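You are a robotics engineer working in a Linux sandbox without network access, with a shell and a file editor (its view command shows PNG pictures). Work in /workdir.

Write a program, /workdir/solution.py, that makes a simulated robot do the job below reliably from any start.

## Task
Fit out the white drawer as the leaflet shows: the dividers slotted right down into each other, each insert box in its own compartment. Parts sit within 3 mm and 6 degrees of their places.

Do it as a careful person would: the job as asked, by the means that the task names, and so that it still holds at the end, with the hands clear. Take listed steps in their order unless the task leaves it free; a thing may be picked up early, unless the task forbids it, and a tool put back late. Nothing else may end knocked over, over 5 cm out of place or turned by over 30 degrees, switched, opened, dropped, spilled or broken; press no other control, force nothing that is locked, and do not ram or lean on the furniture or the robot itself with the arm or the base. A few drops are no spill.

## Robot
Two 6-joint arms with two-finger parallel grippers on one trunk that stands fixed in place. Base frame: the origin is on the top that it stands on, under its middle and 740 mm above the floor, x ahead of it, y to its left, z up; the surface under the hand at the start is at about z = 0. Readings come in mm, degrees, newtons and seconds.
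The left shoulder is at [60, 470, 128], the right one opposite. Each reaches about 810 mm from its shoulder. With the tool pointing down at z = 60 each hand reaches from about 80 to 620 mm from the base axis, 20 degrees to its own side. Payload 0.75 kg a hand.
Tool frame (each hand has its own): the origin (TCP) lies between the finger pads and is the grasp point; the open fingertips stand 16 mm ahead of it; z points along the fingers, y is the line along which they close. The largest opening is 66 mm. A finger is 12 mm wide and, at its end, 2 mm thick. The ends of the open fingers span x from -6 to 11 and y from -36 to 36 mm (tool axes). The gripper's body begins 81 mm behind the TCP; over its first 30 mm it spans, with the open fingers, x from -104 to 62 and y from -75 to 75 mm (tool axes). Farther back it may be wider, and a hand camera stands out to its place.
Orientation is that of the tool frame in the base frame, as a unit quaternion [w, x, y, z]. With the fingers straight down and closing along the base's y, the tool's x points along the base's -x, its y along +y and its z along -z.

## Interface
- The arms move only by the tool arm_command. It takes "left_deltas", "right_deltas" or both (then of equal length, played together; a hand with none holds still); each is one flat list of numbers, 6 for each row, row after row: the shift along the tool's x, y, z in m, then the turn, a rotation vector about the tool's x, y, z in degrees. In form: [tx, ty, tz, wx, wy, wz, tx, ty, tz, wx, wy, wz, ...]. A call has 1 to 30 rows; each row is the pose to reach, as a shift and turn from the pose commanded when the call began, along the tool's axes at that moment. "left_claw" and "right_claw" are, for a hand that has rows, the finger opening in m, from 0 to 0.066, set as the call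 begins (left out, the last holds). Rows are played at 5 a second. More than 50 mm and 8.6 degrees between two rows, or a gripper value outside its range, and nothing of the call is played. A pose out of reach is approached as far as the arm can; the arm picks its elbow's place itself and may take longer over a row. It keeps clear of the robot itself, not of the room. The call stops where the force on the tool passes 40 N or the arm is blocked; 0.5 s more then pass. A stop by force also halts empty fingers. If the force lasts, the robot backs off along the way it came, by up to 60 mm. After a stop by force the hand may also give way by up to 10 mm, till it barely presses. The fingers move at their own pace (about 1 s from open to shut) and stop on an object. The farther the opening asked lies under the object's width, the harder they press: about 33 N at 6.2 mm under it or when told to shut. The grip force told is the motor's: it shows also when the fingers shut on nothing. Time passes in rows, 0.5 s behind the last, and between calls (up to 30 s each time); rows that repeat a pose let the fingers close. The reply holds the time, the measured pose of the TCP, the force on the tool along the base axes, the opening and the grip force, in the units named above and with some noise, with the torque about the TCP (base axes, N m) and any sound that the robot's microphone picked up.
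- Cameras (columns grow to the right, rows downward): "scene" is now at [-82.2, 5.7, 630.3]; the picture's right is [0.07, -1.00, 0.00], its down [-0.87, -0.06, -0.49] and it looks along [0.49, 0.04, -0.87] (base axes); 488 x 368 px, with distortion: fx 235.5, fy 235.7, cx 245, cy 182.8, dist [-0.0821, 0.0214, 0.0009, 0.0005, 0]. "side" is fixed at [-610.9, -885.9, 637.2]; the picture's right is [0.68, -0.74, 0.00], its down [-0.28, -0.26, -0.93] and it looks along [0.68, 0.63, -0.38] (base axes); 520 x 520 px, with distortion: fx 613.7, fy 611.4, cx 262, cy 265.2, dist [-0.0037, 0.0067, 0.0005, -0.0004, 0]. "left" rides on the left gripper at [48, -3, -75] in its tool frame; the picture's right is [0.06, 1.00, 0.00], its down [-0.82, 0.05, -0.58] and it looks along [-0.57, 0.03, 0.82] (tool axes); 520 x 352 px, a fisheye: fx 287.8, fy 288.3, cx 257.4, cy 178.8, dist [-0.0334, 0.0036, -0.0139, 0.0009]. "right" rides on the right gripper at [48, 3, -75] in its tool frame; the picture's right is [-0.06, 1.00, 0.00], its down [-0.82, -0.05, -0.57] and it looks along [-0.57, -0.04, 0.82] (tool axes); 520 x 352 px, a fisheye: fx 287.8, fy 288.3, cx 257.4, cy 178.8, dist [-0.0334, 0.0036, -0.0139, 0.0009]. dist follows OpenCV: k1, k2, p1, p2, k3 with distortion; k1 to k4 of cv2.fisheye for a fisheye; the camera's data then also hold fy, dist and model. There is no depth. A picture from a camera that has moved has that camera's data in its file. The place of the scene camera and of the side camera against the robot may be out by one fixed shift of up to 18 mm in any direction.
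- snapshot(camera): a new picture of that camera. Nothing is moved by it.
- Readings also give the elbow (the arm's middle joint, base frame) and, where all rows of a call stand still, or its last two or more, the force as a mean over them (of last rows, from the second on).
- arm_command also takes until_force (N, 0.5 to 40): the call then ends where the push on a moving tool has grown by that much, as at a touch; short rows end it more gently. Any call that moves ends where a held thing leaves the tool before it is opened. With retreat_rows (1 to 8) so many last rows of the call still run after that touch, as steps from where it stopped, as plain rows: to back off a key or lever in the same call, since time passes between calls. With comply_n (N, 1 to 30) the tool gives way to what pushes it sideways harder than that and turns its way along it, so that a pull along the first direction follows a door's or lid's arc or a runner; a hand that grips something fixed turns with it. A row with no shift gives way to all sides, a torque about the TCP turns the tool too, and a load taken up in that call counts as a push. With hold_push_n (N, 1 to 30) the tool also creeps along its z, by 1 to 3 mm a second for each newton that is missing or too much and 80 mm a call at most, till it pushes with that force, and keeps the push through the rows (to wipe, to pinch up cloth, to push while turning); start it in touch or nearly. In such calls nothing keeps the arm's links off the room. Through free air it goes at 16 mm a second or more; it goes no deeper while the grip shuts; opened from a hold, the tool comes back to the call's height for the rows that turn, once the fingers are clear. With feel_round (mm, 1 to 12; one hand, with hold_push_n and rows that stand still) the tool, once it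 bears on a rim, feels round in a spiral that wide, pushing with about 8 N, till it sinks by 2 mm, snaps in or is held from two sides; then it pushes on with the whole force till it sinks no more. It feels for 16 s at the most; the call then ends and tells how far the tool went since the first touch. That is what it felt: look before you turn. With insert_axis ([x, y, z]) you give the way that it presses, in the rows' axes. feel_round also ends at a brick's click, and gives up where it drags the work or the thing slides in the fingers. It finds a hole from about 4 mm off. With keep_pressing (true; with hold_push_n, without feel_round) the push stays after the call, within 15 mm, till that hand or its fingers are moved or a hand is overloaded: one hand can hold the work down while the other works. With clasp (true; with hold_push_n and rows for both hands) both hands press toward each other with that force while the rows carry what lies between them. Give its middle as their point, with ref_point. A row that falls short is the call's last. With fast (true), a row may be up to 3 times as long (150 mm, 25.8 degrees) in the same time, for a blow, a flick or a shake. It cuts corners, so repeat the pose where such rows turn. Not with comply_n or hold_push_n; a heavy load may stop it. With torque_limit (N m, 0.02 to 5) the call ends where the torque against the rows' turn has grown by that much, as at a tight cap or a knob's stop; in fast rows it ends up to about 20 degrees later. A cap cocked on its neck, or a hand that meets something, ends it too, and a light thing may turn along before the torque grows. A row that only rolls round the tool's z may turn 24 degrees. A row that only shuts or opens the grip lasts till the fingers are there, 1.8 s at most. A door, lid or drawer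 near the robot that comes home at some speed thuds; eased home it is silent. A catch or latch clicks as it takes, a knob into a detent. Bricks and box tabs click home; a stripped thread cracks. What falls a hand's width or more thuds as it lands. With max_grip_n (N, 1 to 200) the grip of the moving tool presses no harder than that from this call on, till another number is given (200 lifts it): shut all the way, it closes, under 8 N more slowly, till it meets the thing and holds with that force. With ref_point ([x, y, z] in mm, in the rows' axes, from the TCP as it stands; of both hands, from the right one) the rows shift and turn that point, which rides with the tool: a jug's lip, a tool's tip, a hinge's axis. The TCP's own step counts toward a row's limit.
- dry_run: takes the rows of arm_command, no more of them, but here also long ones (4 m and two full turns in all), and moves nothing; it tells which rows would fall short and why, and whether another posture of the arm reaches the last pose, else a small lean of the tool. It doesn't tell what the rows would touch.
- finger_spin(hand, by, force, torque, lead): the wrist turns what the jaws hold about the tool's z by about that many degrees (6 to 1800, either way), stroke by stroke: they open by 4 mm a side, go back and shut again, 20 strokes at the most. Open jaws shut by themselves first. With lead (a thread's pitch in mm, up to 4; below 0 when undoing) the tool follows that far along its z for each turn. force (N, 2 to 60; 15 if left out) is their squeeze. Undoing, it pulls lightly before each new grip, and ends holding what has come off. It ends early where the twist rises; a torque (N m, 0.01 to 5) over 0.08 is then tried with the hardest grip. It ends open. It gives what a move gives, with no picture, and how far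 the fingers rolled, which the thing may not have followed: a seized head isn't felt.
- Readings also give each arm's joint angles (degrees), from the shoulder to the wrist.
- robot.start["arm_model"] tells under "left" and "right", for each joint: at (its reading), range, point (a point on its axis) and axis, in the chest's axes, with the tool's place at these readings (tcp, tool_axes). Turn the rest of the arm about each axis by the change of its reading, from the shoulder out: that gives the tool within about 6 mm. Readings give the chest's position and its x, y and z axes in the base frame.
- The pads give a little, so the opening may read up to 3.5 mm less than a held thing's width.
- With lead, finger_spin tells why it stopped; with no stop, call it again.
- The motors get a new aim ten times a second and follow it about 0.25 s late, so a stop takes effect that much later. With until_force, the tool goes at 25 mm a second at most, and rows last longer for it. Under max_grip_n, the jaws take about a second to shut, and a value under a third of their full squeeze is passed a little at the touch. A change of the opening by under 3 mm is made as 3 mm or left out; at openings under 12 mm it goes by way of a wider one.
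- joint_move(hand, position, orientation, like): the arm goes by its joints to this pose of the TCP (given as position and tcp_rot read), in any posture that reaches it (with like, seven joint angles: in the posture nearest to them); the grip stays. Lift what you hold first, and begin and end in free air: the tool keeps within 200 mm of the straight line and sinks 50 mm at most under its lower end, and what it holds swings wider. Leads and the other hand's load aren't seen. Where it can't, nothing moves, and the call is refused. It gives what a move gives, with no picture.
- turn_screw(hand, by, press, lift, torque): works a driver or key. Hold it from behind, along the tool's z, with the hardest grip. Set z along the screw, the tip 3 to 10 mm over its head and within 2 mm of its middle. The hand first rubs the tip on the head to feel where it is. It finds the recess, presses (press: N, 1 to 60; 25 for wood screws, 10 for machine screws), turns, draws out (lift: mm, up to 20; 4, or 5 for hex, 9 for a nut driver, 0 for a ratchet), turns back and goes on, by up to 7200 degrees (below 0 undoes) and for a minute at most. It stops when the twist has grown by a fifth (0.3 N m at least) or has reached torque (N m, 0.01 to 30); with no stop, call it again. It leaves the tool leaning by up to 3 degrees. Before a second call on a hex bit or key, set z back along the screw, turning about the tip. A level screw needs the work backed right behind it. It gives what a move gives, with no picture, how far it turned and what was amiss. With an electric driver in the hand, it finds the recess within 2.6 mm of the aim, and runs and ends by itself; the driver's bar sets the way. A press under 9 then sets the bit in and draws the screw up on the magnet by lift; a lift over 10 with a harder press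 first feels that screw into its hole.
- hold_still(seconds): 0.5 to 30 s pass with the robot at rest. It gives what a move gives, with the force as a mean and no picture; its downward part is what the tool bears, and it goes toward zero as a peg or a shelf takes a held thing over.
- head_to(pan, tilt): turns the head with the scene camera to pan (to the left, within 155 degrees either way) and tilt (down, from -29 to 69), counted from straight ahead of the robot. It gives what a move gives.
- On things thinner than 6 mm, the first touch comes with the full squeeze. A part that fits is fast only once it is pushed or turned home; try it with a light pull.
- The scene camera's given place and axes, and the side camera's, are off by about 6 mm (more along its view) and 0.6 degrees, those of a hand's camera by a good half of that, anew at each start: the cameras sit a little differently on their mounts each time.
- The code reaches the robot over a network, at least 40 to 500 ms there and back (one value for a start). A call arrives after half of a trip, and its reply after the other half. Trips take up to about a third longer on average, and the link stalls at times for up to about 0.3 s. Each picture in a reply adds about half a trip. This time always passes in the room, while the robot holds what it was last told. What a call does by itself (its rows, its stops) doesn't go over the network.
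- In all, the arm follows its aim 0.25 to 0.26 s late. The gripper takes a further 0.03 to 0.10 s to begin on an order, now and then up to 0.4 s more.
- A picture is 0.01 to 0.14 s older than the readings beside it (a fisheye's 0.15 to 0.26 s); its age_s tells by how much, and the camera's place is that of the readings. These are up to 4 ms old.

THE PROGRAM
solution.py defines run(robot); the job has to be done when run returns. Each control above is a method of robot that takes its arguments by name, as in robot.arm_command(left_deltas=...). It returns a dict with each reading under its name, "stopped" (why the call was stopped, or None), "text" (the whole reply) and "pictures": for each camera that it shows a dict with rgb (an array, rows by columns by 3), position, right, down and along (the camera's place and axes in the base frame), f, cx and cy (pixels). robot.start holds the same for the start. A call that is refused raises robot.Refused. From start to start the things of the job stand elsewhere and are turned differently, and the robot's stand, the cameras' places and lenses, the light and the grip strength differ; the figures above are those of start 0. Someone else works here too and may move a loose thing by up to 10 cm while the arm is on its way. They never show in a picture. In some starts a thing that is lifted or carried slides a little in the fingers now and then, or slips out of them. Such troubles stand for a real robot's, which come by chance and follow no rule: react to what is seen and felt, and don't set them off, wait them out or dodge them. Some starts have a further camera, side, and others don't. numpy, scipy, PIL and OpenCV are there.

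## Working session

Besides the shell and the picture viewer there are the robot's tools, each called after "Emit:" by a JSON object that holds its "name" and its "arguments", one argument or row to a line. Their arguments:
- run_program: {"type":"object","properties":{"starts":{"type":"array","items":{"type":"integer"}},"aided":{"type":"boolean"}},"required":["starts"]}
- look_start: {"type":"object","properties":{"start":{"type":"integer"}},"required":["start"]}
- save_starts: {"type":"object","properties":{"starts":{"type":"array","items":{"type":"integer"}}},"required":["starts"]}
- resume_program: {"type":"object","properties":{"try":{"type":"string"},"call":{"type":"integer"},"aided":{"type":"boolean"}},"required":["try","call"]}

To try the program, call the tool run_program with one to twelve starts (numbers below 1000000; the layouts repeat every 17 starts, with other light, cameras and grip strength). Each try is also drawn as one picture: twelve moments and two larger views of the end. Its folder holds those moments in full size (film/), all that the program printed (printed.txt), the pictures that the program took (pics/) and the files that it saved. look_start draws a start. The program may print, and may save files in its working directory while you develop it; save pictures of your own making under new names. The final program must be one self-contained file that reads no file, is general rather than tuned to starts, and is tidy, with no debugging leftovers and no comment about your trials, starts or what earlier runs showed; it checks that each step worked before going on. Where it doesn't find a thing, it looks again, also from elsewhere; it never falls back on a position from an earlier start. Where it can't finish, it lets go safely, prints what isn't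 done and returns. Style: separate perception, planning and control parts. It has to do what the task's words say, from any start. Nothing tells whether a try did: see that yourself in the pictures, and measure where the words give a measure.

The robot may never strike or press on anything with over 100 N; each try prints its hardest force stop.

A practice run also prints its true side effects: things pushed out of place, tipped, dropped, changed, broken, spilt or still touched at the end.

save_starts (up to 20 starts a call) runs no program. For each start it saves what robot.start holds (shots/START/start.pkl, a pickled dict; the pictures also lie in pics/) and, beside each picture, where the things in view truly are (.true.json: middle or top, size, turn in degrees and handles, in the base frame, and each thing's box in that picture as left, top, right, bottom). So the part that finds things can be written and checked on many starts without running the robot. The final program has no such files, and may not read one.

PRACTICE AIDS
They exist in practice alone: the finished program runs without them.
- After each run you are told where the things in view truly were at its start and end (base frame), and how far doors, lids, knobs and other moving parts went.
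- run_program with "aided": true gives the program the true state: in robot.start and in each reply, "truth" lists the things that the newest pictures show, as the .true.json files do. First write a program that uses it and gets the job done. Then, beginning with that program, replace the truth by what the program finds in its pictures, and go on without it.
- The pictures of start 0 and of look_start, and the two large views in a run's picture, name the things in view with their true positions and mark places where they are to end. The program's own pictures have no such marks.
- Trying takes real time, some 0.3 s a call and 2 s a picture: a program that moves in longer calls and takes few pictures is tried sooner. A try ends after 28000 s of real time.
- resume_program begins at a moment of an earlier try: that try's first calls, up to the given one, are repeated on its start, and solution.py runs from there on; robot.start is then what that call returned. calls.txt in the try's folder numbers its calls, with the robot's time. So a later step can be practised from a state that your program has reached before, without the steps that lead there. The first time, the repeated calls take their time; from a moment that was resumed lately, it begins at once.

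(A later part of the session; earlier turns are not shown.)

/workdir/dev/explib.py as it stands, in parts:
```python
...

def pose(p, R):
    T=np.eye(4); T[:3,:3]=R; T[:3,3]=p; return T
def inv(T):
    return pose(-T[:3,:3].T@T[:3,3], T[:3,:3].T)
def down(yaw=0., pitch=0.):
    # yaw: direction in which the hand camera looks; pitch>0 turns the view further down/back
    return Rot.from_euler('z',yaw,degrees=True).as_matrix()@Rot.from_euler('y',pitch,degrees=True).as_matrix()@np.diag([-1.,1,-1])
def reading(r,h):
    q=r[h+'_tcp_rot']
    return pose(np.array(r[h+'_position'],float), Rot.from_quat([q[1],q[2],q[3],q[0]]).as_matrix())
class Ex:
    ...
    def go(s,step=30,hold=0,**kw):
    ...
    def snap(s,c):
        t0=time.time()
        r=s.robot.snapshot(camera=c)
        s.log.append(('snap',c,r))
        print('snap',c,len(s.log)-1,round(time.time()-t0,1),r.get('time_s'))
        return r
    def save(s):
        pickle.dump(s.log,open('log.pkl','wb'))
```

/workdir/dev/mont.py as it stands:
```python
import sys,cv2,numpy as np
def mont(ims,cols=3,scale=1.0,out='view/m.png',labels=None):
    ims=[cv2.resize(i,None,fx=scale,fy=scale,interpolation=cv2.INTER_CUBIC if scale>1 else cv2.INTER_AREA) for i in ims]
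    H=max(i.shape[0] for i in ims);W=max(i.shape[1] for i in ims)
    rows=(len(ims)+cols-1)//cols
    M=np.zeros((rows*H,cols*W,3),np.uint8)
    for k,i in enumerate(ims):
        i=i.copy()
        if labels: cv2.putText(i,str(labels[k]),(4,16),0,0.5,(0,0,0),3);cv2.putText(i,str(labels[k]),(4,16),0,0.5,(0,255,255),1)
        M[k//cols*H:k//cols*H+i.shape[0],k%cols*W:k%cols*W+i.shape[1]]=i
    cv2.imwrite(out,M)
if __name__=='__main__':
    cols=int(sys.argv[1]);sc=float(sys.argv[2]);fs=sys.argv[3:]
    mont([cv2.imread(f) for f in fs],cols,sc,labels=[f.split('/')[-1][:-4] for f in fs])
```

View /workdir/view/m.png

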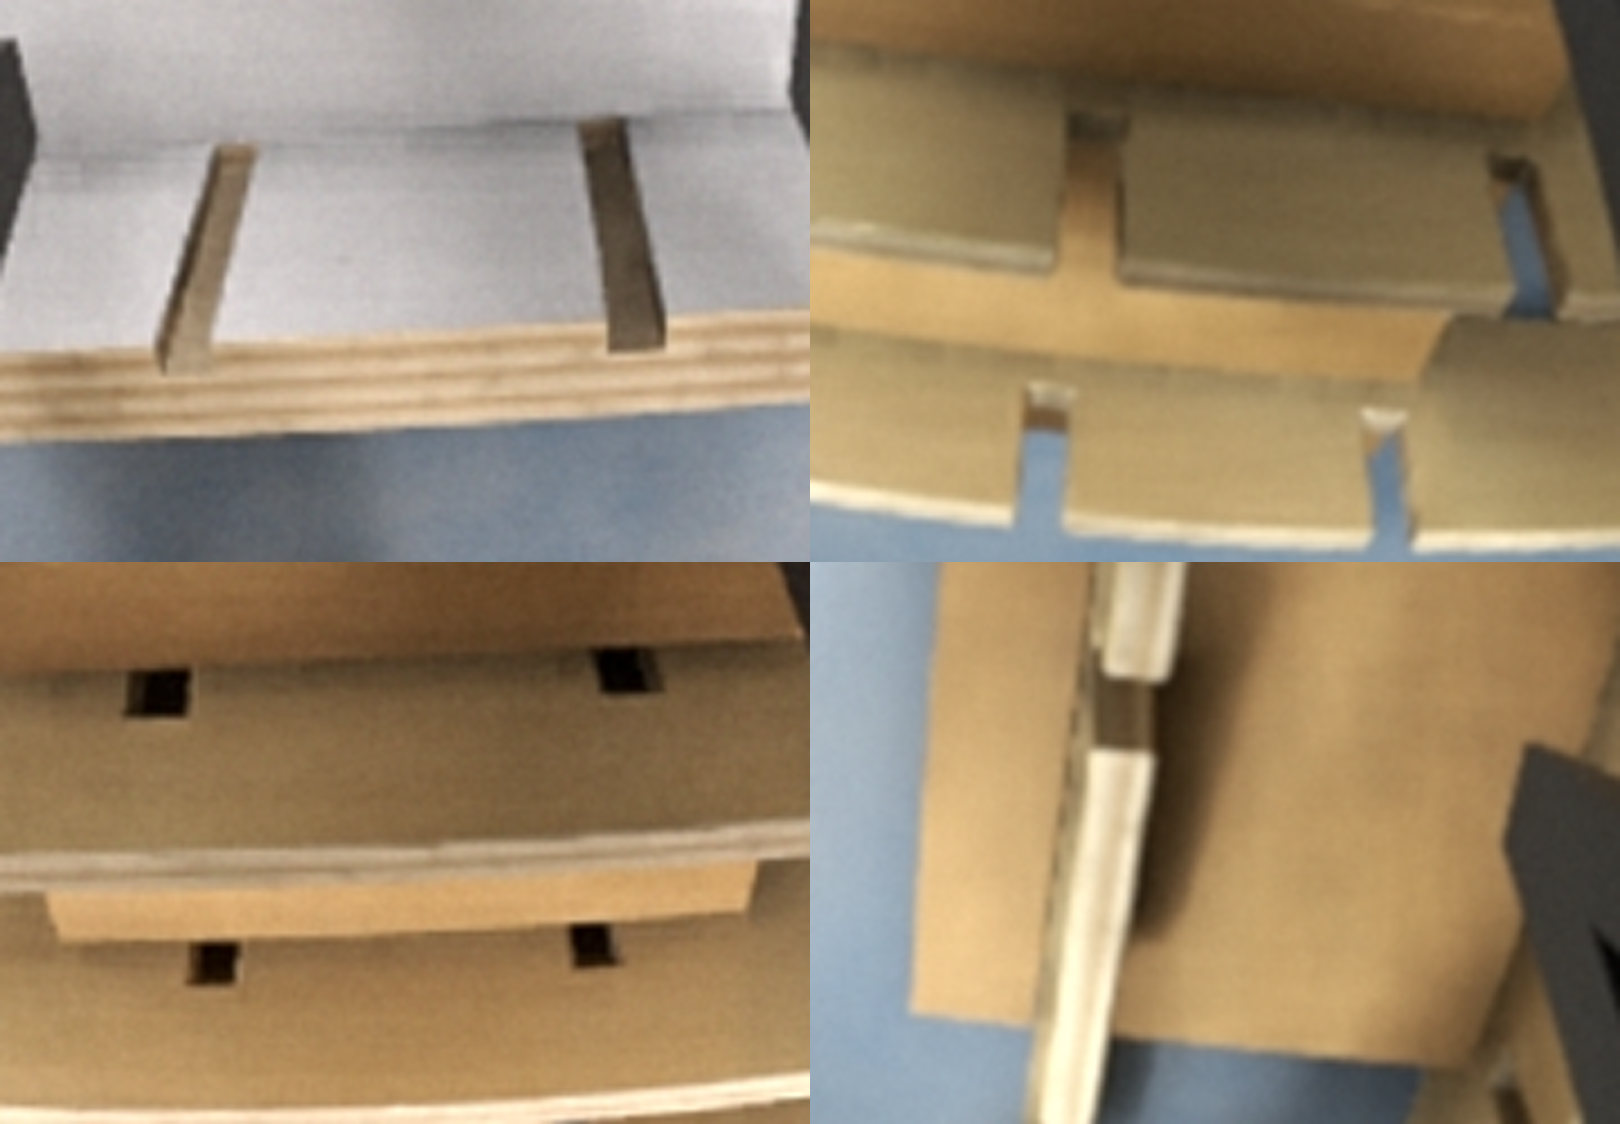

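```bash
cd /workdir; python3 dev/mont.py 4 0.9 shots/{1,2,4,6,8,9,12,15}/pics/000_{left,right}.png; python3 -c "
import pickle,sys
sys.path.insert(0,'dev')
from explib import *
for s in range(5):
    d=pickle.load(open(f'shots/{s}/start.pkl','rb'))
    for h in ('left','right'):
        p=d['pictures'][h]
        C=inv(reading(d,h))@pose(p['position'],np.c_[p['right'],p['down'],p['along']])
        print(s,h,C[:3,3].round(1),C[:3,:3].T.round(3).tolist(),p['f'],p['cx'],p['cy'],p['dist'])
"
```

```text
0 left [ 48.2  -1.8 -73.8] [[0.059, 0.998, 0.002], [-0.816, 0.05, -0.576], [-0.575, 0.032, 0.817]] 287.8 257.4 178.8 [-0.0334  0.0036 -0.0139  0.0009]
0 right [ 49.3   1.8 -75.6] [[-0.062, 0.998, 0.001], [-0.816, -0.05, -0.575], [-0.574, -0.037, 0.818]] 287.8 257.4 178.8 [-0.0334  0.0036 -0.0139  0.0009]
1 left [ 48.1  -1.6 -73.9] [[0.06, 0.998, 0.001], [-0.817, 0.05, -0.575], [-0.574, 0.033, 0.818]] 287.8 257.4 178.8 [-0.0334  0.0036 -0.0139  0.0009]
1 right [ 49.3   1.4 -75.4] [[-0.058, 0.998, -0.001], [-0.817, -0.048, -0.575], [-0.574, -0.033, 0.818]] 287.8 257.4 178.8 [-0.0334  0.0036 -0.0139  0.0009]
2 left [ 48.4  -1.7 -74. ] [[0.061, 0.998, 0.0], [-0.816, 0.05, -0.576], [-0.575, 0.035, 0.818]] 287.8 257.4 178.8 [-0.0334  0.0036 -0.0139  0.0009]
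2 right [ 49.1   1.5 -75.7] [[-0.059, 0.998, 0.0], [-0.817, -0.048, -0.574], [-0.573, -0.034, 0.819]] 287.8 257.4 178.8 [-0.0334  0.0036 -0.0139  0.0009]
3 left [ 48.   -1.7 -74. ] [[0.062, 0.998, 0.0], [-0.816, 0.051, -0.575], [-0.574, 0.035, 0.818]] 287.8 257.4 178.8 [-0.0334  0.0036 -0.0139  0.0009]
3 right [ 49.    1.4 -75.3] [[-0.059, 0.998, -0.001], [-0.816, -0.049, -0.576], [-0.576, -0.034, 0.817]] 287.8 257.4 178.8 [-0.0334  0.0036 -0.0139  0.0009]
4 left [ 48.6  -1.9 -73.8] [[0.06, 0.998, 0.002], [-0.816, 0.05, -0.577], [-0.575, 0.033, 0.817]] 287.8 257.4 178.8 [-0.0334  0.0036 -0.0139  0.0009]
4 right [ 49.2   1.6 -75.6] [[-0.061, 0.998, 0.002], [-0.817, -0.049, -0.575], [-0.574, -0.036, 0.818]] 287.8 257.4 178.8 [-0.0334  0.0036 -0.0139  0.0009]
```

View /workdir/view/m.png

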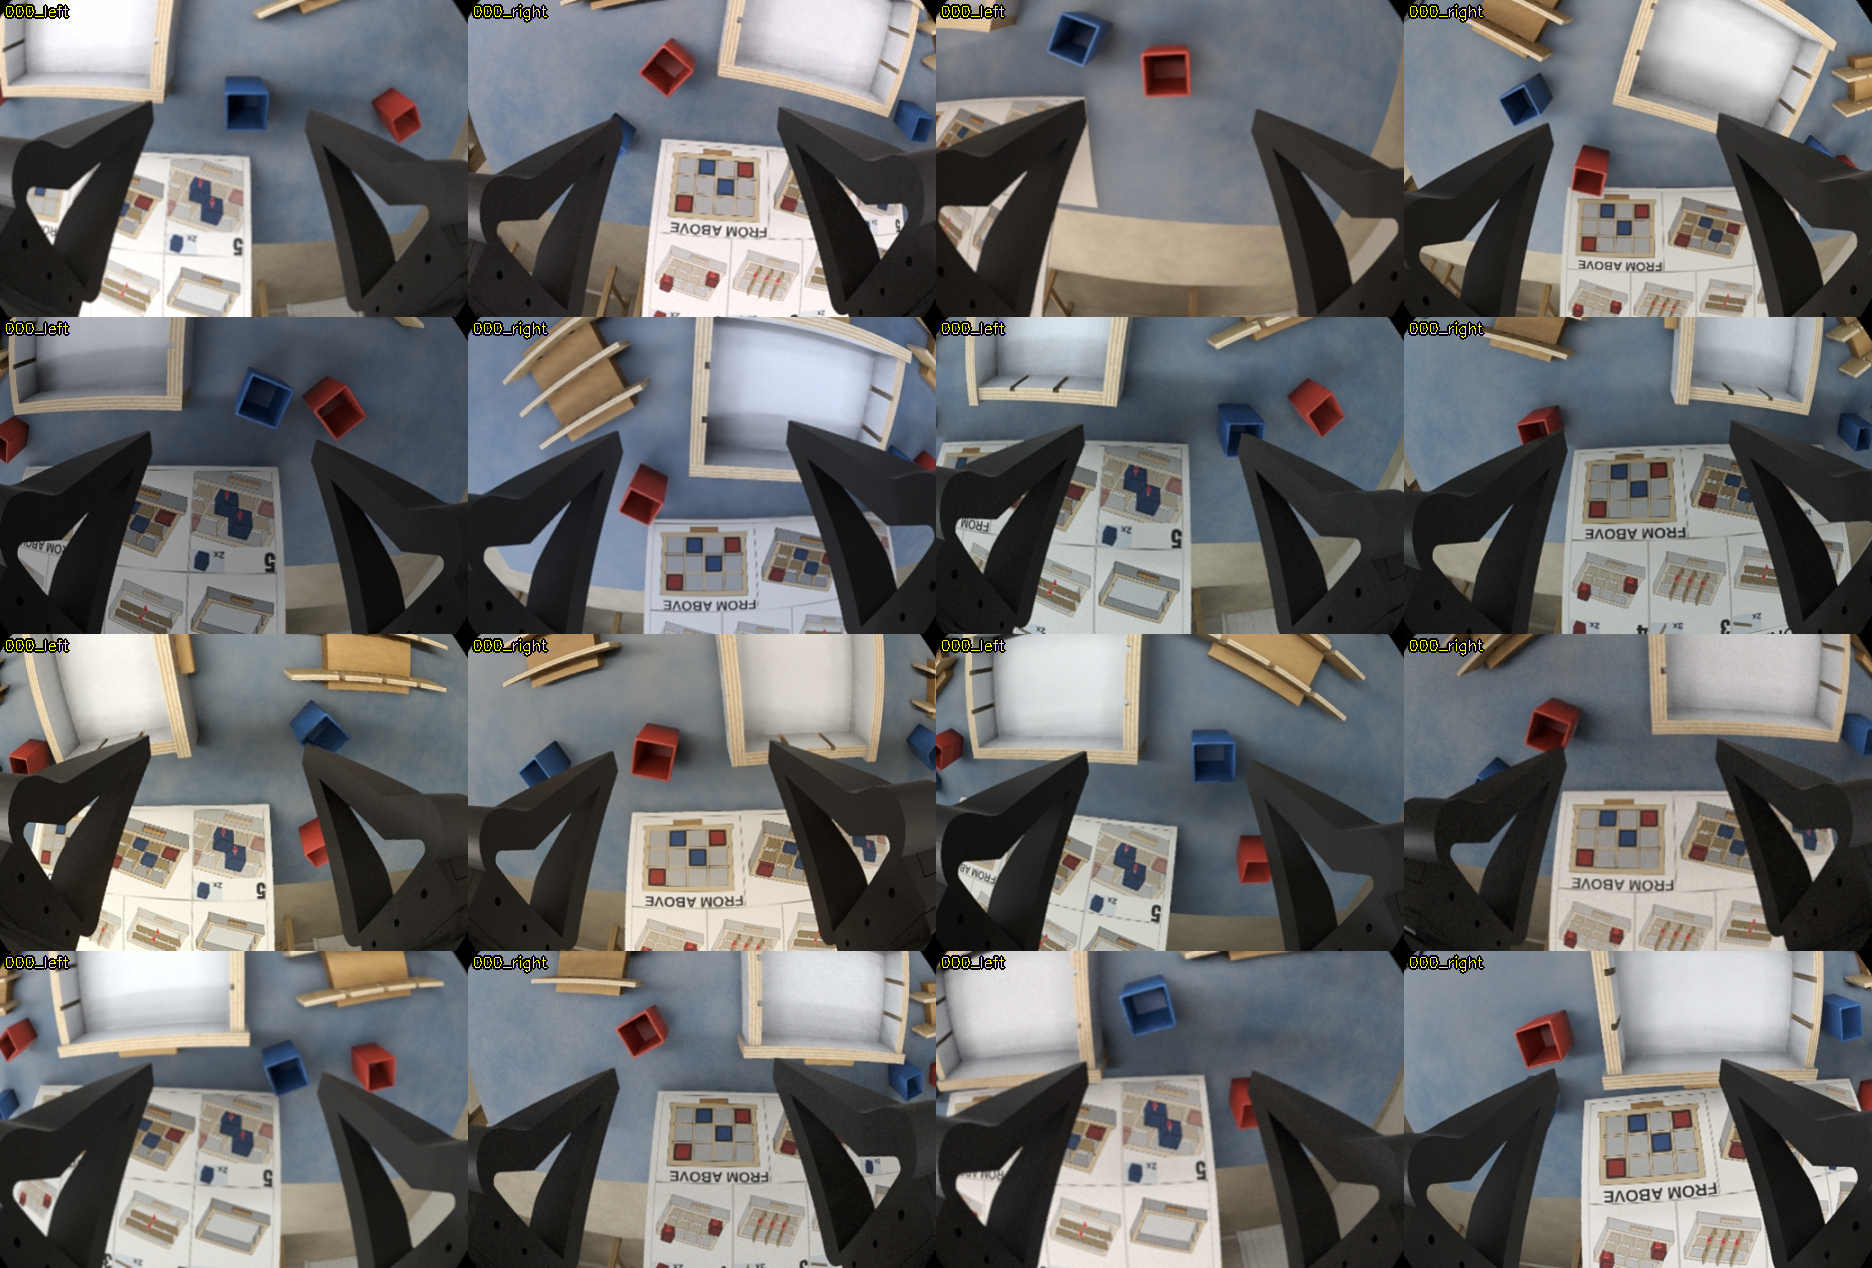

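```bash
cd /workdir; mkdir -p src; cat > src/a_geom.py <<'E'
import itertools

import cv2
import numpy as np
from scipy import ndimage
from scipy.spatial.transform import Rotation

HANDS = ("left", "right")
X, Y, Z = np.eye(3)


# ======================================================================
# Geometry (millimetres; degrees where an angle is named, else radians)
# ======================================================================

def pose(position=(0, 0, 0), rotation=np.eye(3)):
    T = np.eye(4)
    T[:3, :3], T[:3, 3] = rotation, position
    return T


def inverse(T):
    return pose(-T[:3, :3].T @ T[:3, 3], T[:3, :3].T)


def apply(T, points):
    return np.asarray(points, float) @ T[:3, :3].T + T[:3, 3]


def rotation_of(vector):
    return cv2.Rodrigues(np.asarray(vector, float))[0]


def vector_of(rotation):
    return Rotation.from_matrix(rotation).as_rotvec()


def turn(axis, degrees):
    return pose(rotation=rotation_of(axis * np.radians(degrees)))


def on_table(x, y, yaw, z=0.0):
    return pose((x, y, z)) @ turn(Z, yaw)


def yaw_of(T):
    return np.degrees(np.arctan2(T[1, 0], T[0, 0]))


def tilt_of(T):
    return np.degrees(np.arccos(np.clip(T[2, 2], -1, 1)))


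def nudge(T, step):
    """T shifted and turned by a 6-vector given in T's own axes."""
    return T @ pose(step[:3], rotation_of(step[3:]))


def offset(A, B):
    """The 6-vector for which nudge(A, vector) is B."""
    D = inverse(A) @ B
    return np.r_[D[:3, 3], vector_of(D[:3, :3])]


def gap(A, B):
    """Distance and angle (degrees) between two poses."""
    step = offset(A, B)
    return np.linalg.norm(step[:3]), np.degrees(np.linalg.norm(step[3:]))


def unit(v):
    return v / np.maximum(np.linalg.norm(v, axis=-1, keepdims=True), 1e-9)


def spread(shift, degrees):
    """Standard deviations of a pose as a 6-vector."""
    return np.r_[np.ones(3) * shift, np.radians(np.ones(3) * degrees)]


class Chain:
    """Kinematics of one arm: waist, shoulder, elbow and a roll-pitch-roll wrist."""

    JOINTS = [0, 1, 3, 4, 5, 6]

    def __init__(self, model, chest):
        points = np.array(model["point"])[self.JOINTS] + chest
        at = np.radians(model["at"])[self.JOINTS]
        self.limits = np.radians(model["range"])[self.JOINTS]
        self.mirror = np.sign(model["axis"][0][2])
        self.shoulder = points[1]
        upper = points[2] - points[1]
        self.upper = np.linalg.norm(upper)
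        self.fore = np.linalg.norm(points[4] - points[2])
        self.hand = np.linalg.norm(np.array(model["tcp"]) + chest - points[4])
        outward = rotation_of(Z * self.mirror * at[0]) @ X
        self.crook = np.arctan2(upper @ outward, upper[2]) - at[1]

    def frames(self, q):
        """Tool pose, and a point on and the direction of each joint axis."""
        waist = rotation_of(Z * self.mirror * q[0])
        elbow = self.shoulder + waist @ rotation_of(Y * (q[1] + self.crook)) @ Z * self.upper
        fore = waist @ rotation_of(Y * (q[1] + q[2]))
        wrist = elbow + fore[:, 2] * self.fore
        rolled = fore @ rotation_of(Z * self.mirror * q[3])
        tool = rolled @ rotation_of(Y * q[4]) @ rotation_of(Z * self.mirror * q[5])
        points = np.array([self.shoulder, self.shoulder, elbow, wrist, wrist, wrist])
        axes = np.array([Z * self.mirror, waist[:, 1], waist[:, 1], fore[:, 2] * self.mirror,
                         rolled[:, 1], tool[:, 2] * self.mirror])
        return pose(wrist + tool[:, 2] * self.hand, tool), points, axes

    def forward(self, q):
        return self.frames(q)[0]

    def jacobian(self, q):
        """Shift and turn of the tool, in its own axes, for each joint."""
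        T, points, axes = self.frames(q)
        return np.hstack([np.cross(axes, T[:3, 3] - points) @ T[:3, :3], axes @ T[:3, :3]]).T

    def solve(self, T):
        """Elbow-up joint angles for a tool pose, or None if it lies beyond the arm's length."""
        reach = T[:3, 3] - T[:3, 2] * self.hand - self.shoulder
        bend = (reach @ reach - self.upper ** 2 - self.fore ** 2) / (2 * self.upper * self.fore)
        if abs(bend) > 1:
            return None
        bend = np.arccos(bend)
        waist = np.arctan2(reach[1], reach[0])
        lean = (np.arctan2(np.hypot(reach[0], reach[1]), reach[2])
                - np.arctan2(self.fore * np.sin(bend), self.upper + self.fore * np.cos(bend)))
        W = (rotation_of(Z * waist) @ rotation_of(Y * (lean + bend))).T @ T[:3, :3]
        return np.array([self.mirror * waist, lean - self.crook, bend + self.crook,
                         self.mirror * np.arctan2(W[1, 2], W[0, 2]), np.arccos(np.clip(W[2, 2], -1, 1)),
                         self.mirror * np.arctan2(W[2, 1], -W[2, 0])])
E
cat > dev/t1.py <<'E'
import sys,pickle
exec(open('src/a_geom.py').read())
sys.path.insert(0,'dev')
from explib import reading
np.set_printoptions(suppress=True,precision=2,linewidth=160)
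for s in range(3):
  d=pickle.load(open(f'shots/{s}/start.pkl','rb'))
  ch={h:Chain(d['arm_model'][h],np.round(d['chest position'])) for h in HANDS}
  for h in HANDS: print(ch[h].upper,ch[h].fore,ch[h].hand,np.degrees(ch[h].crook))
L=pickle.load(open('runs/002_start0/log.pkl','rb'))
for e in L:
    if e[0]=='go':
        for h in HANDS:
            q=np.array(e[2][h+'_joint angles'])[Chain.JOINTS]
            qc=ch[h].solve(e[1][h]); qm=ch[h].solve(reading(e[2],h))
            print(h,q,np.degrees(qm)-q,None if qc is None else np.degrees(qm-qc))
E
python3 dev/t1.py
```

```text
305.9173417771539 300.02039930644713 199.74688983811487 11.221139465584013
305.8451895976132 300.0474295840576 199.74418639850322 11.227869378095152
305.86482308366226 300.0418137526835 199.75720262358502 11.215451875007014
305.8876591168725 300.04541322939764 199.74719021803534 11.218518522691221
305.89790780585605 299.99728332103274 199.74719021803537 11.239190156249236
305.8837360828457 300.0194827007073 199.76108229582658 11.228975429755419
left [ 57.1 -18.6 110.8   0.   87.5  57. ] [ 0.06 -0.08  0.03 -0.01 -0.07  0.16] [-0.37 -0.11  0.04 -0.01 -0.34 -0.37]
right [ 57.5 -18.3 110.2  -0.1  88.1  57.4] [ 0.05 -0.04  0.   -0.06  0.07  0.15] [ 0.02  0.22 -0.58 -0.16  0.39  0.02]
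left [ 61.7 -27.6 139.3  -0.1  67.8  85.9] [ 0.06  0.02 -0.05 -0.12 -0.01  0.07] [-0.34 -0.   -0.2  -0.22 -0.33 -0.14]
right [79.  24.3 61.3 -0.4 94.6 78.8] [ 0.02 -0.05  0.13 -0.12 -0.04  0.07] [-0.14 -0.45  0.73 -0.52 -0.04 -0.29]
left [ 53.3 -17.9 142.2  -0.1  54.6  77.2] [-0.08 -0.05  0.04 -0.01 -0.06 -0.02] [ 0.63 -0.82 -0.   -0.11 -0.36  0.59]
right [77.  25.8 71.2 -0.4 82.5 77.3] [ 0.02 -0.06  0.11  0.05 -0.1   0.11] [ 0.19 -0.37 -0.51 -0.35  0.33  0.58]
left [ 38.8 -19.2 133.6   0.3  65.8 -27.3] [-0.02  0.06 -0.03  0.11  0.08 -0.1 ] [ 0.04 -0.19  0.75  0.41 -0.25 -0.14]
right [ 67.6  23.3  73.7  -0.3  83.8 -15.9] [-0.01  0.01  0.05  0.08 -0.   -0.  ] [ 0.3   1.22 -0.62 -0.22  0.27  0.81]
left [ 38.8 -15.2 137.3   0.3  56.9 -27.4] [ 0.05  0.04  0.04 -0.   -0.02  0.07] [ 0.11 -0.52 -0.35  0.3  -0.07 -0.06]
right [ 71.8  61.2  14.1  -0.3 105.2 -12.1] [ 0.05 -0.22  0.38  0.01 -0.23  0.03] None
left [ 38.8 -22.6 124.7   0.3  78.4 -27.4] [-0.01 -0.02  0.01  0.1  -0.07  0.03] [ 0.06  0.13  0.82  0.4  -0.52 -0.1 ]
right [ 64.   10.2  88.4  -0.3  81.8 -19.7] [-0.03  0.05 -0.04  0.    0.09  0.04] [-0.09 -0.48  1.05 -0.3  -0.08  0.28]
left [ 63.7  10.3  88.   -0.3  82.  -31.5] [-0.01  0.01 -0.02  0.11 -0.12  0.03] [-0.37 -0.41  0.67 -0.19 -0.08  0.47]
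right [ 56.8 -13.9 127.9   0.   65.9 -47.8] [ 0.03 -0.02 -0.03 -0.01  0.04  0.09] [-0.8  -1.2   0.73 -0.01  0.35 -0.34]
left [ 70.5  40.7  53.6  -0.5  85.8 -25.3] [-0.05 -0.09  0.19  0.03 -0.13 -0.05] [-0.11 -0.31  0.71 -0.47 -0.33  0.09]
right [ 75.4 -25.7 139.3  -0.6  65.8  60.3] [-0.04 -0.04  0.12  0.05 -0.06 -0.  ] [-0.61 -2.11  0.75 -0.55  0.79 -0.67]
left [57.3 17.8 78.1 -0.1 84.5 56.7] [ 0.   -0.11  0.2   0.01 -0.14  0.04] [ 0.27  1.18 -0.73 -0.09 -0.09 -0.29]
right [ 75.6 -20.5 144.9  -0.5  54.6  60.8] [ 0.03  0.09  0.01 -0.1  -0.04  0.  ] [-0.33 -2.4   0.75 -0.6   0.71 -0.16]
left [40.2 13.9 98.1  0.3 68.3 40.2] [ 0.04 -0.01  0.01 -0.06 -0.04  0.06] [ 0.25  0.76 -0.65  0.24  0.16  0.28]
right [ 75.5 -29.9 129.7  -0.5  80.6  60.7] [-0.03 -0.1  -0.04  0.    0.03  0.03] [-0.49 -1.75  1.68 -0.5   0.37 -0.23]
left [ 42.   -5.5 102.4   0.3  83.4  42.2] [ 0.07 -0.06  0.16 -0.07 -0.14  0.07] [-0.44  0.54  0.16  0.23 -0.44 -0.24]
right [47.3 21.6 70.5  0.  88.  46.9] [-0.04 -0.04 -0.01 -0.08  0.03  0.02] [-0.3  -1.96  2.19 -0.08 -0.15 -0.64]
```

```bash
cd /workdir; cat > dev/e2.py <<'E'
def run(robot):
    e=Ex(robot)
    d=robot.start
    ch={h:Chain(d['arm_model'][h],np.round(d['chest position'])) for h in HANDS}
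    for h,o,sg in (('right','left',-1),('left','right',1)):
        e.go(**{o:pose([200,-sg*300,220],down(0)),h:pose([200,sg*250,220],down(0))})
        T0=pose([240,21+sg*50,170],down(-6-sg*90))
        e.go(**{h:T0})
        for w in (66,56,46,36,26,16,6,0):
            e.go(**{h:T0,h+'_claw':w/1000},hold=6)
            e.snap(h)
        q0=ch[h].solve(T0)
        for j in range(6):
            A=2.0 if j<3 else 3.0
            for a in np.r_[np.arange(1,7),np.arange(5,-7,-1),np.arange(-5,1)]/6*A:
                q=q0.copy(); q[j]+=np.radians(a)
                e.go(**{h:ch[h].forward(q)},hold=2)
                e.snap(h)
    e.save()
E
cat src/a_geom.py dev/explib.py dev/e2.py | sed 's/^def pose(p, R):/def pose_(p, R):/' > solution.py; sed -i 's/^            print(.go.*$/            pass/; s/^        print(.snap.*$//' solution.py
```

```text
(no output)
```

Emit:
{"name": "run_program", "arguments": {
  "starts": [0]
}}

```text
start 0: the program ran to its end; ended at 444 s after 612 calls; force stops 0; side effects: none; picture: runs/003_start0/film.png
truly, at the start (base frame, mm): white drawer middle [232.0, 21.0, 31.0], turned -96.0 degrees; long divider middle [242.0, 324.0, 29.0], turned -66.0 degrees; long divider middle [296.0, 348.0, 29.0], turned -66.0 degrees; short divider middle [154.0, -259.0, 29.0], turned -75.0 degrees; short divider middle [202.0, -246.0, 29.0], turned -75.0 degrees; short divider middle [251.0, -233.0, 29.0], turned -75.0 degrees; red insert box middle [451.0, 290.0, 30.0], turned 143.0 degrees; red insert box middle [340.0, -191.0, 30.0], turned -115.0 degrees; blue insert box middle [516.0, -387.0, 30.0], turned 123.0 degrees; blue insert box middle [394.0, 210.0, 30.0], turned 0.0 degrees; wide slotted holder middle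 [202.0, -246.0, 11.0], turned -75.0 degrees; short slotted holder middle [269.0, 336.0, 11.0], turned -66.0 degrees; leaflet middle [549.0, 0.0, 133.0], turned -90.0 degrees
truly, at the end (base frame, mm): white drawer middle [232.0, 21.0, 31.0], turned -96.0 degrees; long divider middle [242.0, 324.0, 29.0], turned -66.0 degrees; long divider middle [296.0, 348.0, 29.0], turned -66.0 degrees; short divider middle [154.0, -259.0, 29.0], turned -75.0 degrees; short divider middle [202.0, -246.0, 29.0], turned -75.0 degrees; short divider middle [251.0, -233.0, 29.0], turned -75.0 degrees; red insert box middle [451.0, 290.0, 30.0], turned 143.0 degrees; red insert box middle [340.0, -191.0, 30.0], turned -115.0 degrees; blue insert box middle [516.0, -387.0, 30.0], turned 123.0 degrees; blue insert box middle [394.0, 210.0, 30.0], turned 0.0 degrees; wide slotted holder middle [202.0, -246.0, 11.0], turned -75.0 degrees; short slotted holder middle [269.0, 336.0, 11.0], turned -66.0 degrees; leaflet middle [549.0, 0.0, 133.0], turned -90.0 degrees
```

```bash
cd /workdir; python3 -c "import matplotlib; print(matplotlib.__version__)"; cat > dev/t2.py <<'E'
import sys,pickle
exec(open('src/a_geom.py').read())
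sys.path.insert(0,'dev')
from explib import reading
from mont import mont
np.set_printoptions(suppress=True,precision=2,linewidth=200)
d=pickle.load(open(f'shots/0/start.pkl','rb'))
ch={h:Chain(d['arm_model'][h],np.round(d['chest position'])) for h in HANDS}
L=pickle.load(open('runs/003_start0/log.pkl','rb'))
S={h:[] for h in HANDS}
for i,e in enumerate(L):
    if e[0]=='snap': S[e[1]].append((L[i-1][1][e[1]],L[i-1][2],e[2]['pictures'][e[1]]))
pickle.dump(S,open('dev/sweep.pkl','wb'))
ims=[]
for h in HANDS:
    print([s[1][h+'_width'] for s in S[h][:8]])
    ims+=[S[h][i][2]['rgb'][...,::-1] for i in (0,3,6)]
    for j in range(6):
        seq=S[h][8+24*j:8+24*(j+1)]
        qc=np.degrees([ch[h].solve(s[0]) for s in seq]); qm=np.array([np.array(s[1][h+'_joint angles'])[Chain.JOINTS] for s in seq])
        tau=[]
        for s,q in zip(seq,qm):
            T=ch[h].forward(np.radians(q));J=ch[h].jacobian(np.radians(q))
            tau.append(J.T@np.r_[np.array(s[1][h+'_ft_force'])@T[:3,:3]/1000,np.array(s[1][h+'_ft_torque'])@T[:3,:3]])
        tau=np.array(tau)
        print(h,j,'lag',(qc-qm)[:,j]); print('     tau',tau[:,j], np.polyfit((qc-qm)[:,j],tau[:,j],1))
        print('     others first/last',(qc-qm)[0],(qc-qm)[-1])
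mont(ims,3,1.2)
E
python3 dev/t2.py
```

```text
[65.9, 56.0, 46.1, 35.8, 25.9, 16.0, 6.1, 0.0]
left 0 lag [ 0.25  0.19  0.12  0.25  0.19  0.22 -0.11 -0.45 -0.48 -0.61 -0.65 -0.58 -0.61 -0.55 -0.58 -0.51 -0.45 -0.48 -0.15  0.19  0.32  0.25  0.29  0.32]
     tau [-0.04 -0.26  0.1  -0.28  0.1  -0.31  0.21  0.44  0.13 -0.17  0.19  0.02  0.3   0.14 -0.1  -0.28  0.27 -0.02 -0.35 -0.01 -0.26 -0.07 -0.1  -0.12] [-0.24 -0.06]
     others first/last [ 0.25  0.26 -0.5   0.4   0.14 -0.28] [ 0.32  0.26 -0.4   0.5   0.04 -0.08]
left 1 lag [ 0.49  0.13  0.46  0.39  0.53  0.16 -0.17 -0.51 -0.84 -1.17 -1.21 -1.14 -1.37 -1.11 -1.04 -0.97 -1.01 -1.34 -0.91 -0.57 -0.24  0.09  0.13  0.46]
     tau [ 0.09  0.12 -0.15  0.07 -0.    0.42  0.76  0.71  0.22  0.41  0.31  0.49  0.77  0.54  0.48  0.43  0.54  1.02 -0.34  0.65 -0.21 -0.03  0.08 -0.52] [-0.35  0.13]
     others first/last [ 0.22  0.49 -0.4   0.5   0.14 -0.08] [ 0.22  0.46 -0.    0.3   0.24  0.02]
left 2 lag [ 0.33  0.57 -0.    0.33  0.37  0.6   0.27 -0.07 -0.3  -0.33 -0.57 -0.6  -0.13 -0.27 -0.2  -0.33 -0.07 -0.1   0.23  0.57  0.7   0.53  0.47  0.4 ]
     tau [-0.78 -0.51 -0.91 -0.08 -0.63 -0.03 -0.64  0.34  0.64 -0.17  1.12  1.5   1.08  0.32  1.19  1.3   1.17  0.81 -0.53 -0.05 -0.61 -0.61 -0.62 -0.58] [-1.54  0.27]
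     others first/last [0.22 0.36 0.33 0.3  0.14 0.02] [ 0.12 -0.04  0.4   0.2   0.04  0.02]
left 3 lag [ 0.6  0.4  0.7  0.5  0.7  0.5  0.1  0.1  0.3  0.3  0.5 -0.   0.2  0.4  0.4  0.5  0.   0.   0.5  0.5  0.6  0.4  0.7  0.5]
     tau [-0.06  0.03 -0.02 -0.18 -0.04 -0.13  0.18 -0.1  -0.13  0.02 -0.03  0.07 -0.08  0.12 -0.07 -0.1  -0.3   0.03 -0.05 -0.   -0.06 -0.14 -0.1   0.11] [-0.03 -0.03]
     others first/last [ 0.12 -0.04  0.4   0.6   0.04  0.02] [ 0.02 -0.04  0.2   0.5  -0.26 -0.18]
left 4 lag [ 0.24  0.54  0.34  0.54  0.14  0.14  0.04 -0.06 -0.16 -0.16 -0.46 -0.26 -0.56 -0.26 -0.46 -0.46 -0.26 -0.16  0.14  0.04  0.24  0.04 -0.26  0.14]
     tau [-0.21 -0.43 -0.29 -0.19  0.06  0.17 -0.04  0.14  0.19  0.39  0.66  0.62  0.95  0.45  0.83  0.69  0.57  0.18 -0.07  0.32 -0.19  0.3   0.53 -0.21] [-1.17  0.18]
     others first/last [ 0.02 -0.04  0.2   0.5   0.24 -0.18] [ 0.02 -0.14  0.1   0.5   0.14 -0.08]
left 5 lag [-0.08  0.42  0.42  0.32  0.32  0.32 -0.18 -0.48 -0.38 -0.28 -0.18 -0.18 -0.68 -0.48 -0.38 -0.28 -0.08 -0.58 -0.08  0.42 -0.08  0.12  0.22  0.42]
     tau [-0.07 -0.03 -0.03 -0.07 -0.03 -0.01 -0.04  0.06  0.03  0.02  0.07  0.05  0.06  0.01 -0.    0.06  0.04  0.04  0.05 -0.01 -0.01 -0.03 -0.05 -0.02] [-0.08 -0.  ]
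     others first/last [ 0.02 -0.14  0.1   0.5  -0.06 -0.08] [ 0.02 -0.14 -0.    0.4   0.14  0.42]
[65.9, 56.0, 46.1, 35.8, 25.9, 16.0, 6.1, 0.0]
right 0 lag [ 0.13  0.06  0.2   0.23  0.06  0.2  -0.14 -0.47 -0.4  -0.24 -0.37 -0.2  -0.24 -0.37 -0.3  -0.24 -0.17 -0.3   0.03  0.06  0.3   0.13  0.36  0.2 ]
     tau [-0.17 -0.08 -0.24 -0.41 -0.02 -0.18  0.16 -0.05  0.21  0.39  0.34 -0.2   0.19  0.41  0.13  0.16  0.12  0.18  0.15 -0.08 -0.1  -0.08 -0.42 -0.26] [-0.73 -0.04]
     others first/last [ 0.13 -0.11  0.46  0.3  -0.15 -0.2 ] [ 0.2  -0.21  0.26  0.3  -0.05 -0.1 ]
right 1 lag [ 0.12  0.26  0.19  0.12  0.46  0.29 -0.04 -0.38 -0.71 -1.04 -1.28 -1.31 -1.34 -1.68 -1.31 -1.44 -1.48 -1.41 -1.08 -0.74 -0.41 -0.08  0.26  0.09]
     tau [-0.6  -0.53 -0.02 -0.06 -0.33  0.26 -0.49  0.87 -0.05  1.26  0.18  0.36  0.12  0.41  0.74  0.14  0.65  0.21 -0.03 -0.28  0.06 -0.31 -0.14 -0.16] [-0.36 -0.12]
     others first/last [ 0.2   0.12  0.26  0.3   0.05 -0.1 ] [-0.    0.09  0.26  0.3  -0.15 -0.1 ]
right 2 lag [ 0.49  0.03  0.36  0.49  0.33  0.36  0.03  0.09  0.16  0.13  0.19  0.16  0.03 -0.21  0.26  0.23  0.19  0.56  0.79  0.53  0.66  0.49  0.83  0.56]
     tau [-0.43 -0.85 -0.44 -0.08 -0.   -0.65  0.31  1.    1.4   1.18  1.03  0.92  1.1   1.16  1.42  0.11  1.35  1.16 -0.71 -1.01 -0.57 -0.76 -0.4  -0.59] [-1.97  0.87]
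     others first/last [-0.    0.09  0.49  0.4  -0.15 -0.1 ] [-0.1  -0.31  0.56  0.4  -0.15 -0.2 ]
right 3 lag [ 0.5  0.5  0.4  0.4  0.6  0.5  0.   0.1 -0.   0.4  0.3  0.1  0.1  0.2  0.1  0.1  0.2  0.2  0.6  0.3  0.6  0.5  0.3  0.6]
     tau [-0.12 -0.25 -0.15  0.13  0.15 -0.13 -0.02  0.02  0.03 -0.08  0.01  0.01  0.05 -0.07  0.21  0.02  0.25  0.02 -0.15  0.13 -0.06  0.01 -0.02  0.07] [-0.2   0.07]
     others first/last [-0.1  -0.31  0.56  0.5  -0.45 -0.2 ] [-0.1  -0.31  0.36  0.6  -0.45 -0.2 ]
right 4 lag [-0.15 -0.25  0.15 -0.05 -0.05 -0.25 -0.35 -0.15 -0.35 -0.25 -0.35 -0.65 -0.25 -0.35 -0.35 -0.55 -0.15 -0.45 -0.25 -0.15  0.35 -0.15 -0.45 -0.25]
     tau [ 0.1   0.41 -0.45  0.01  0.12  0.12 -0.06  0.05  0.   -0.03  0.48  0.87  0.37  0.19  0.24  0.5   0.65  0.6   0.74  0.39 -0.37  0.4   0.85  0.5 ] [-1.14  0.01]
     others first/last [-0.1  -0.31  0.36  0.6  -0.15 -0.2 ] [-0.1  -0.31  0.36  0.4  -0.25 -0.2 ]
right 5 lag [ 0.1  0.3 -0.1  0.2  0.6  0.4 -0.1 -0.3 -0.8 -0.5 -0.4 -0.9 -0.8 -0.6 -0.4 -0.3 -0.8 -0.7 -0.2  0.1  0.3  0.3  0.1  0.3]
     tau [-0.04 -0.04 -0.02 -0.03 -0.03 -0.08 -0.07  0.02  0.02  0.03  0.05  0.05  0.02  0.05  0.02  0.06  0.05  0.01 -0.01 -0.03 -0.03 -0.07 -0.09 -0.06] [-0.08 -0.02]
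     others first/last [-0.1  -0.31  0.46  0.4  -0.65  0.1 ] [-0.1  -0.31  0.36  0.4  -0.45  0.3 ]Traceback (most recent call last):
  File "<string>", line 1, in <module>
    import matplotlib; print(matplotlib.__version__)
    ^^^^^^^^^^^^^^^^^
ModuleNotFoundError: No module named 'matplotlib'
```

View /workdir/view/m.png

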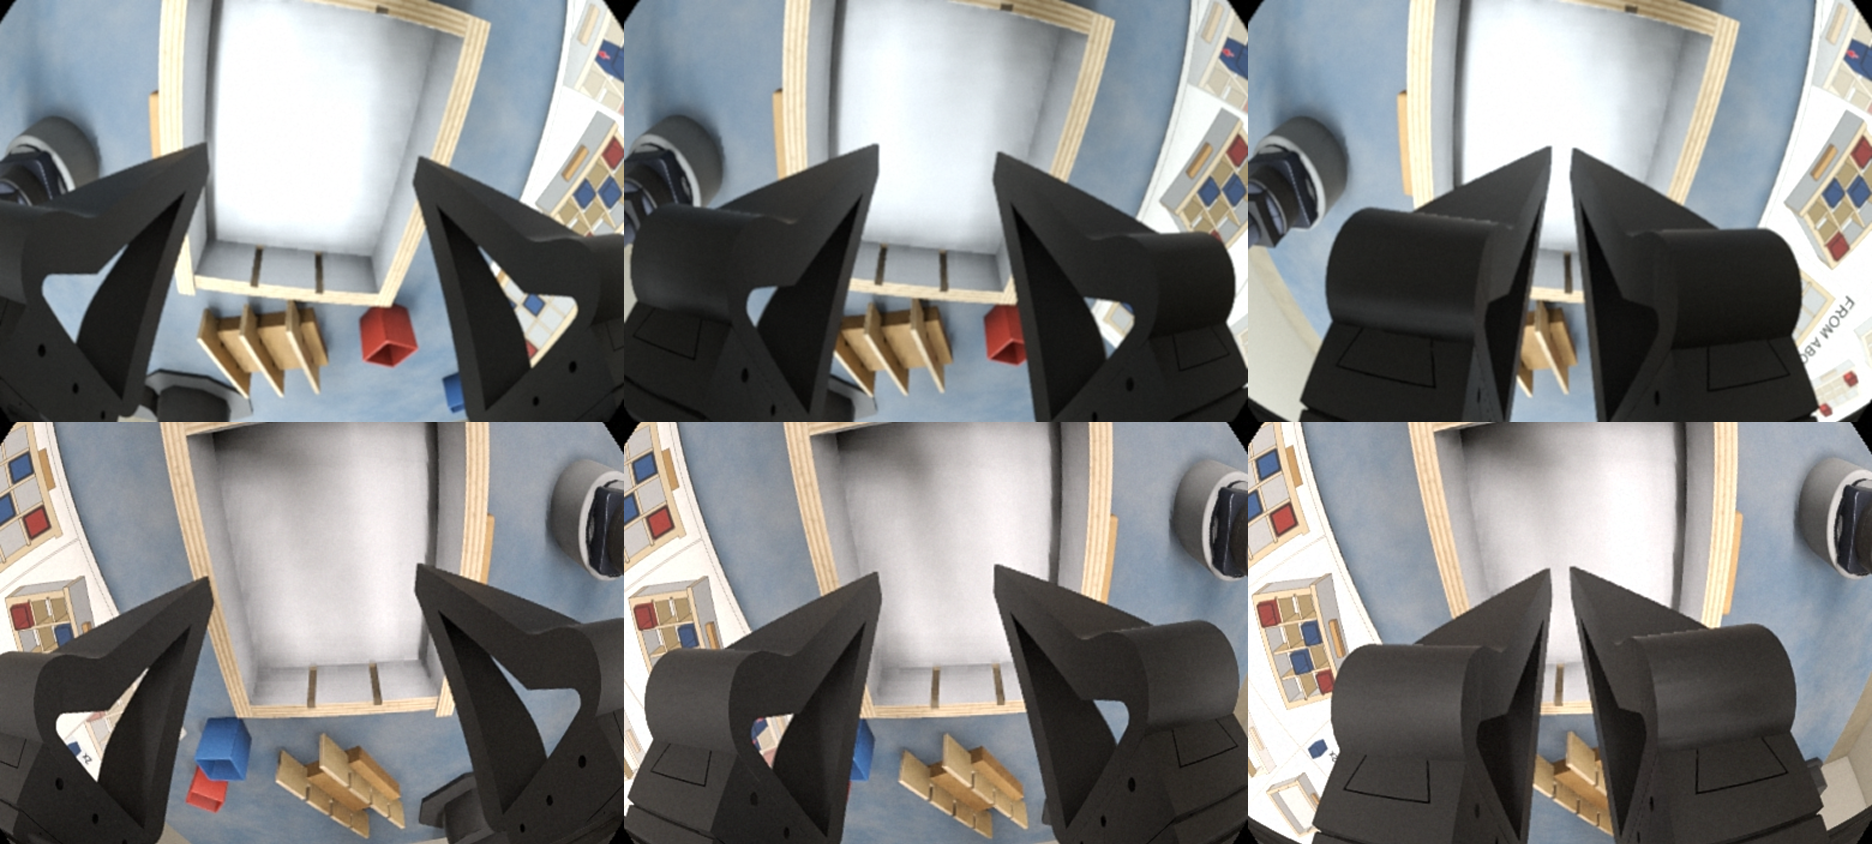

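```bash
cd /workdir; cat > dev/t3.py <<'E'
import sys,pickle,cv2,numpy as np
S=pickle.load(open('dev/sweep.pkl','rb'))
ims=[]
for i,x0 in ((0,260),(6,230)):
    im=S['right'][i][2]['rgb'][...,::-1]
    im=(255*(im/255.)**0.55).astype(np.uint8)[100:352,x0:x0+260]
    im=cv2.resize(im,None,fx=3.5,fy=3.5,interpolation=cv2.INTER_CUBIC)
    for x in range(0,260,20):
        cv2.putText(im,str(x+x0),(int(x*3.5),12),0,0.4,(0,0,255),1)
        for y in range(0,252,20):
            cv2.circle(im,(int((x+.5)*3.5),int((y+.5)*3.5)),2,(0,0,255),-1)
            if x==0: cv2.putText(im,str(y+100),(5,int(y*3.5)),0,0.4,(0,0,255),1)
    ims.append(im)
cv2.imwrite('view/m.png',np.hstack(ims))
E
python3 dev/t3.py
```

```text
(no output)
```

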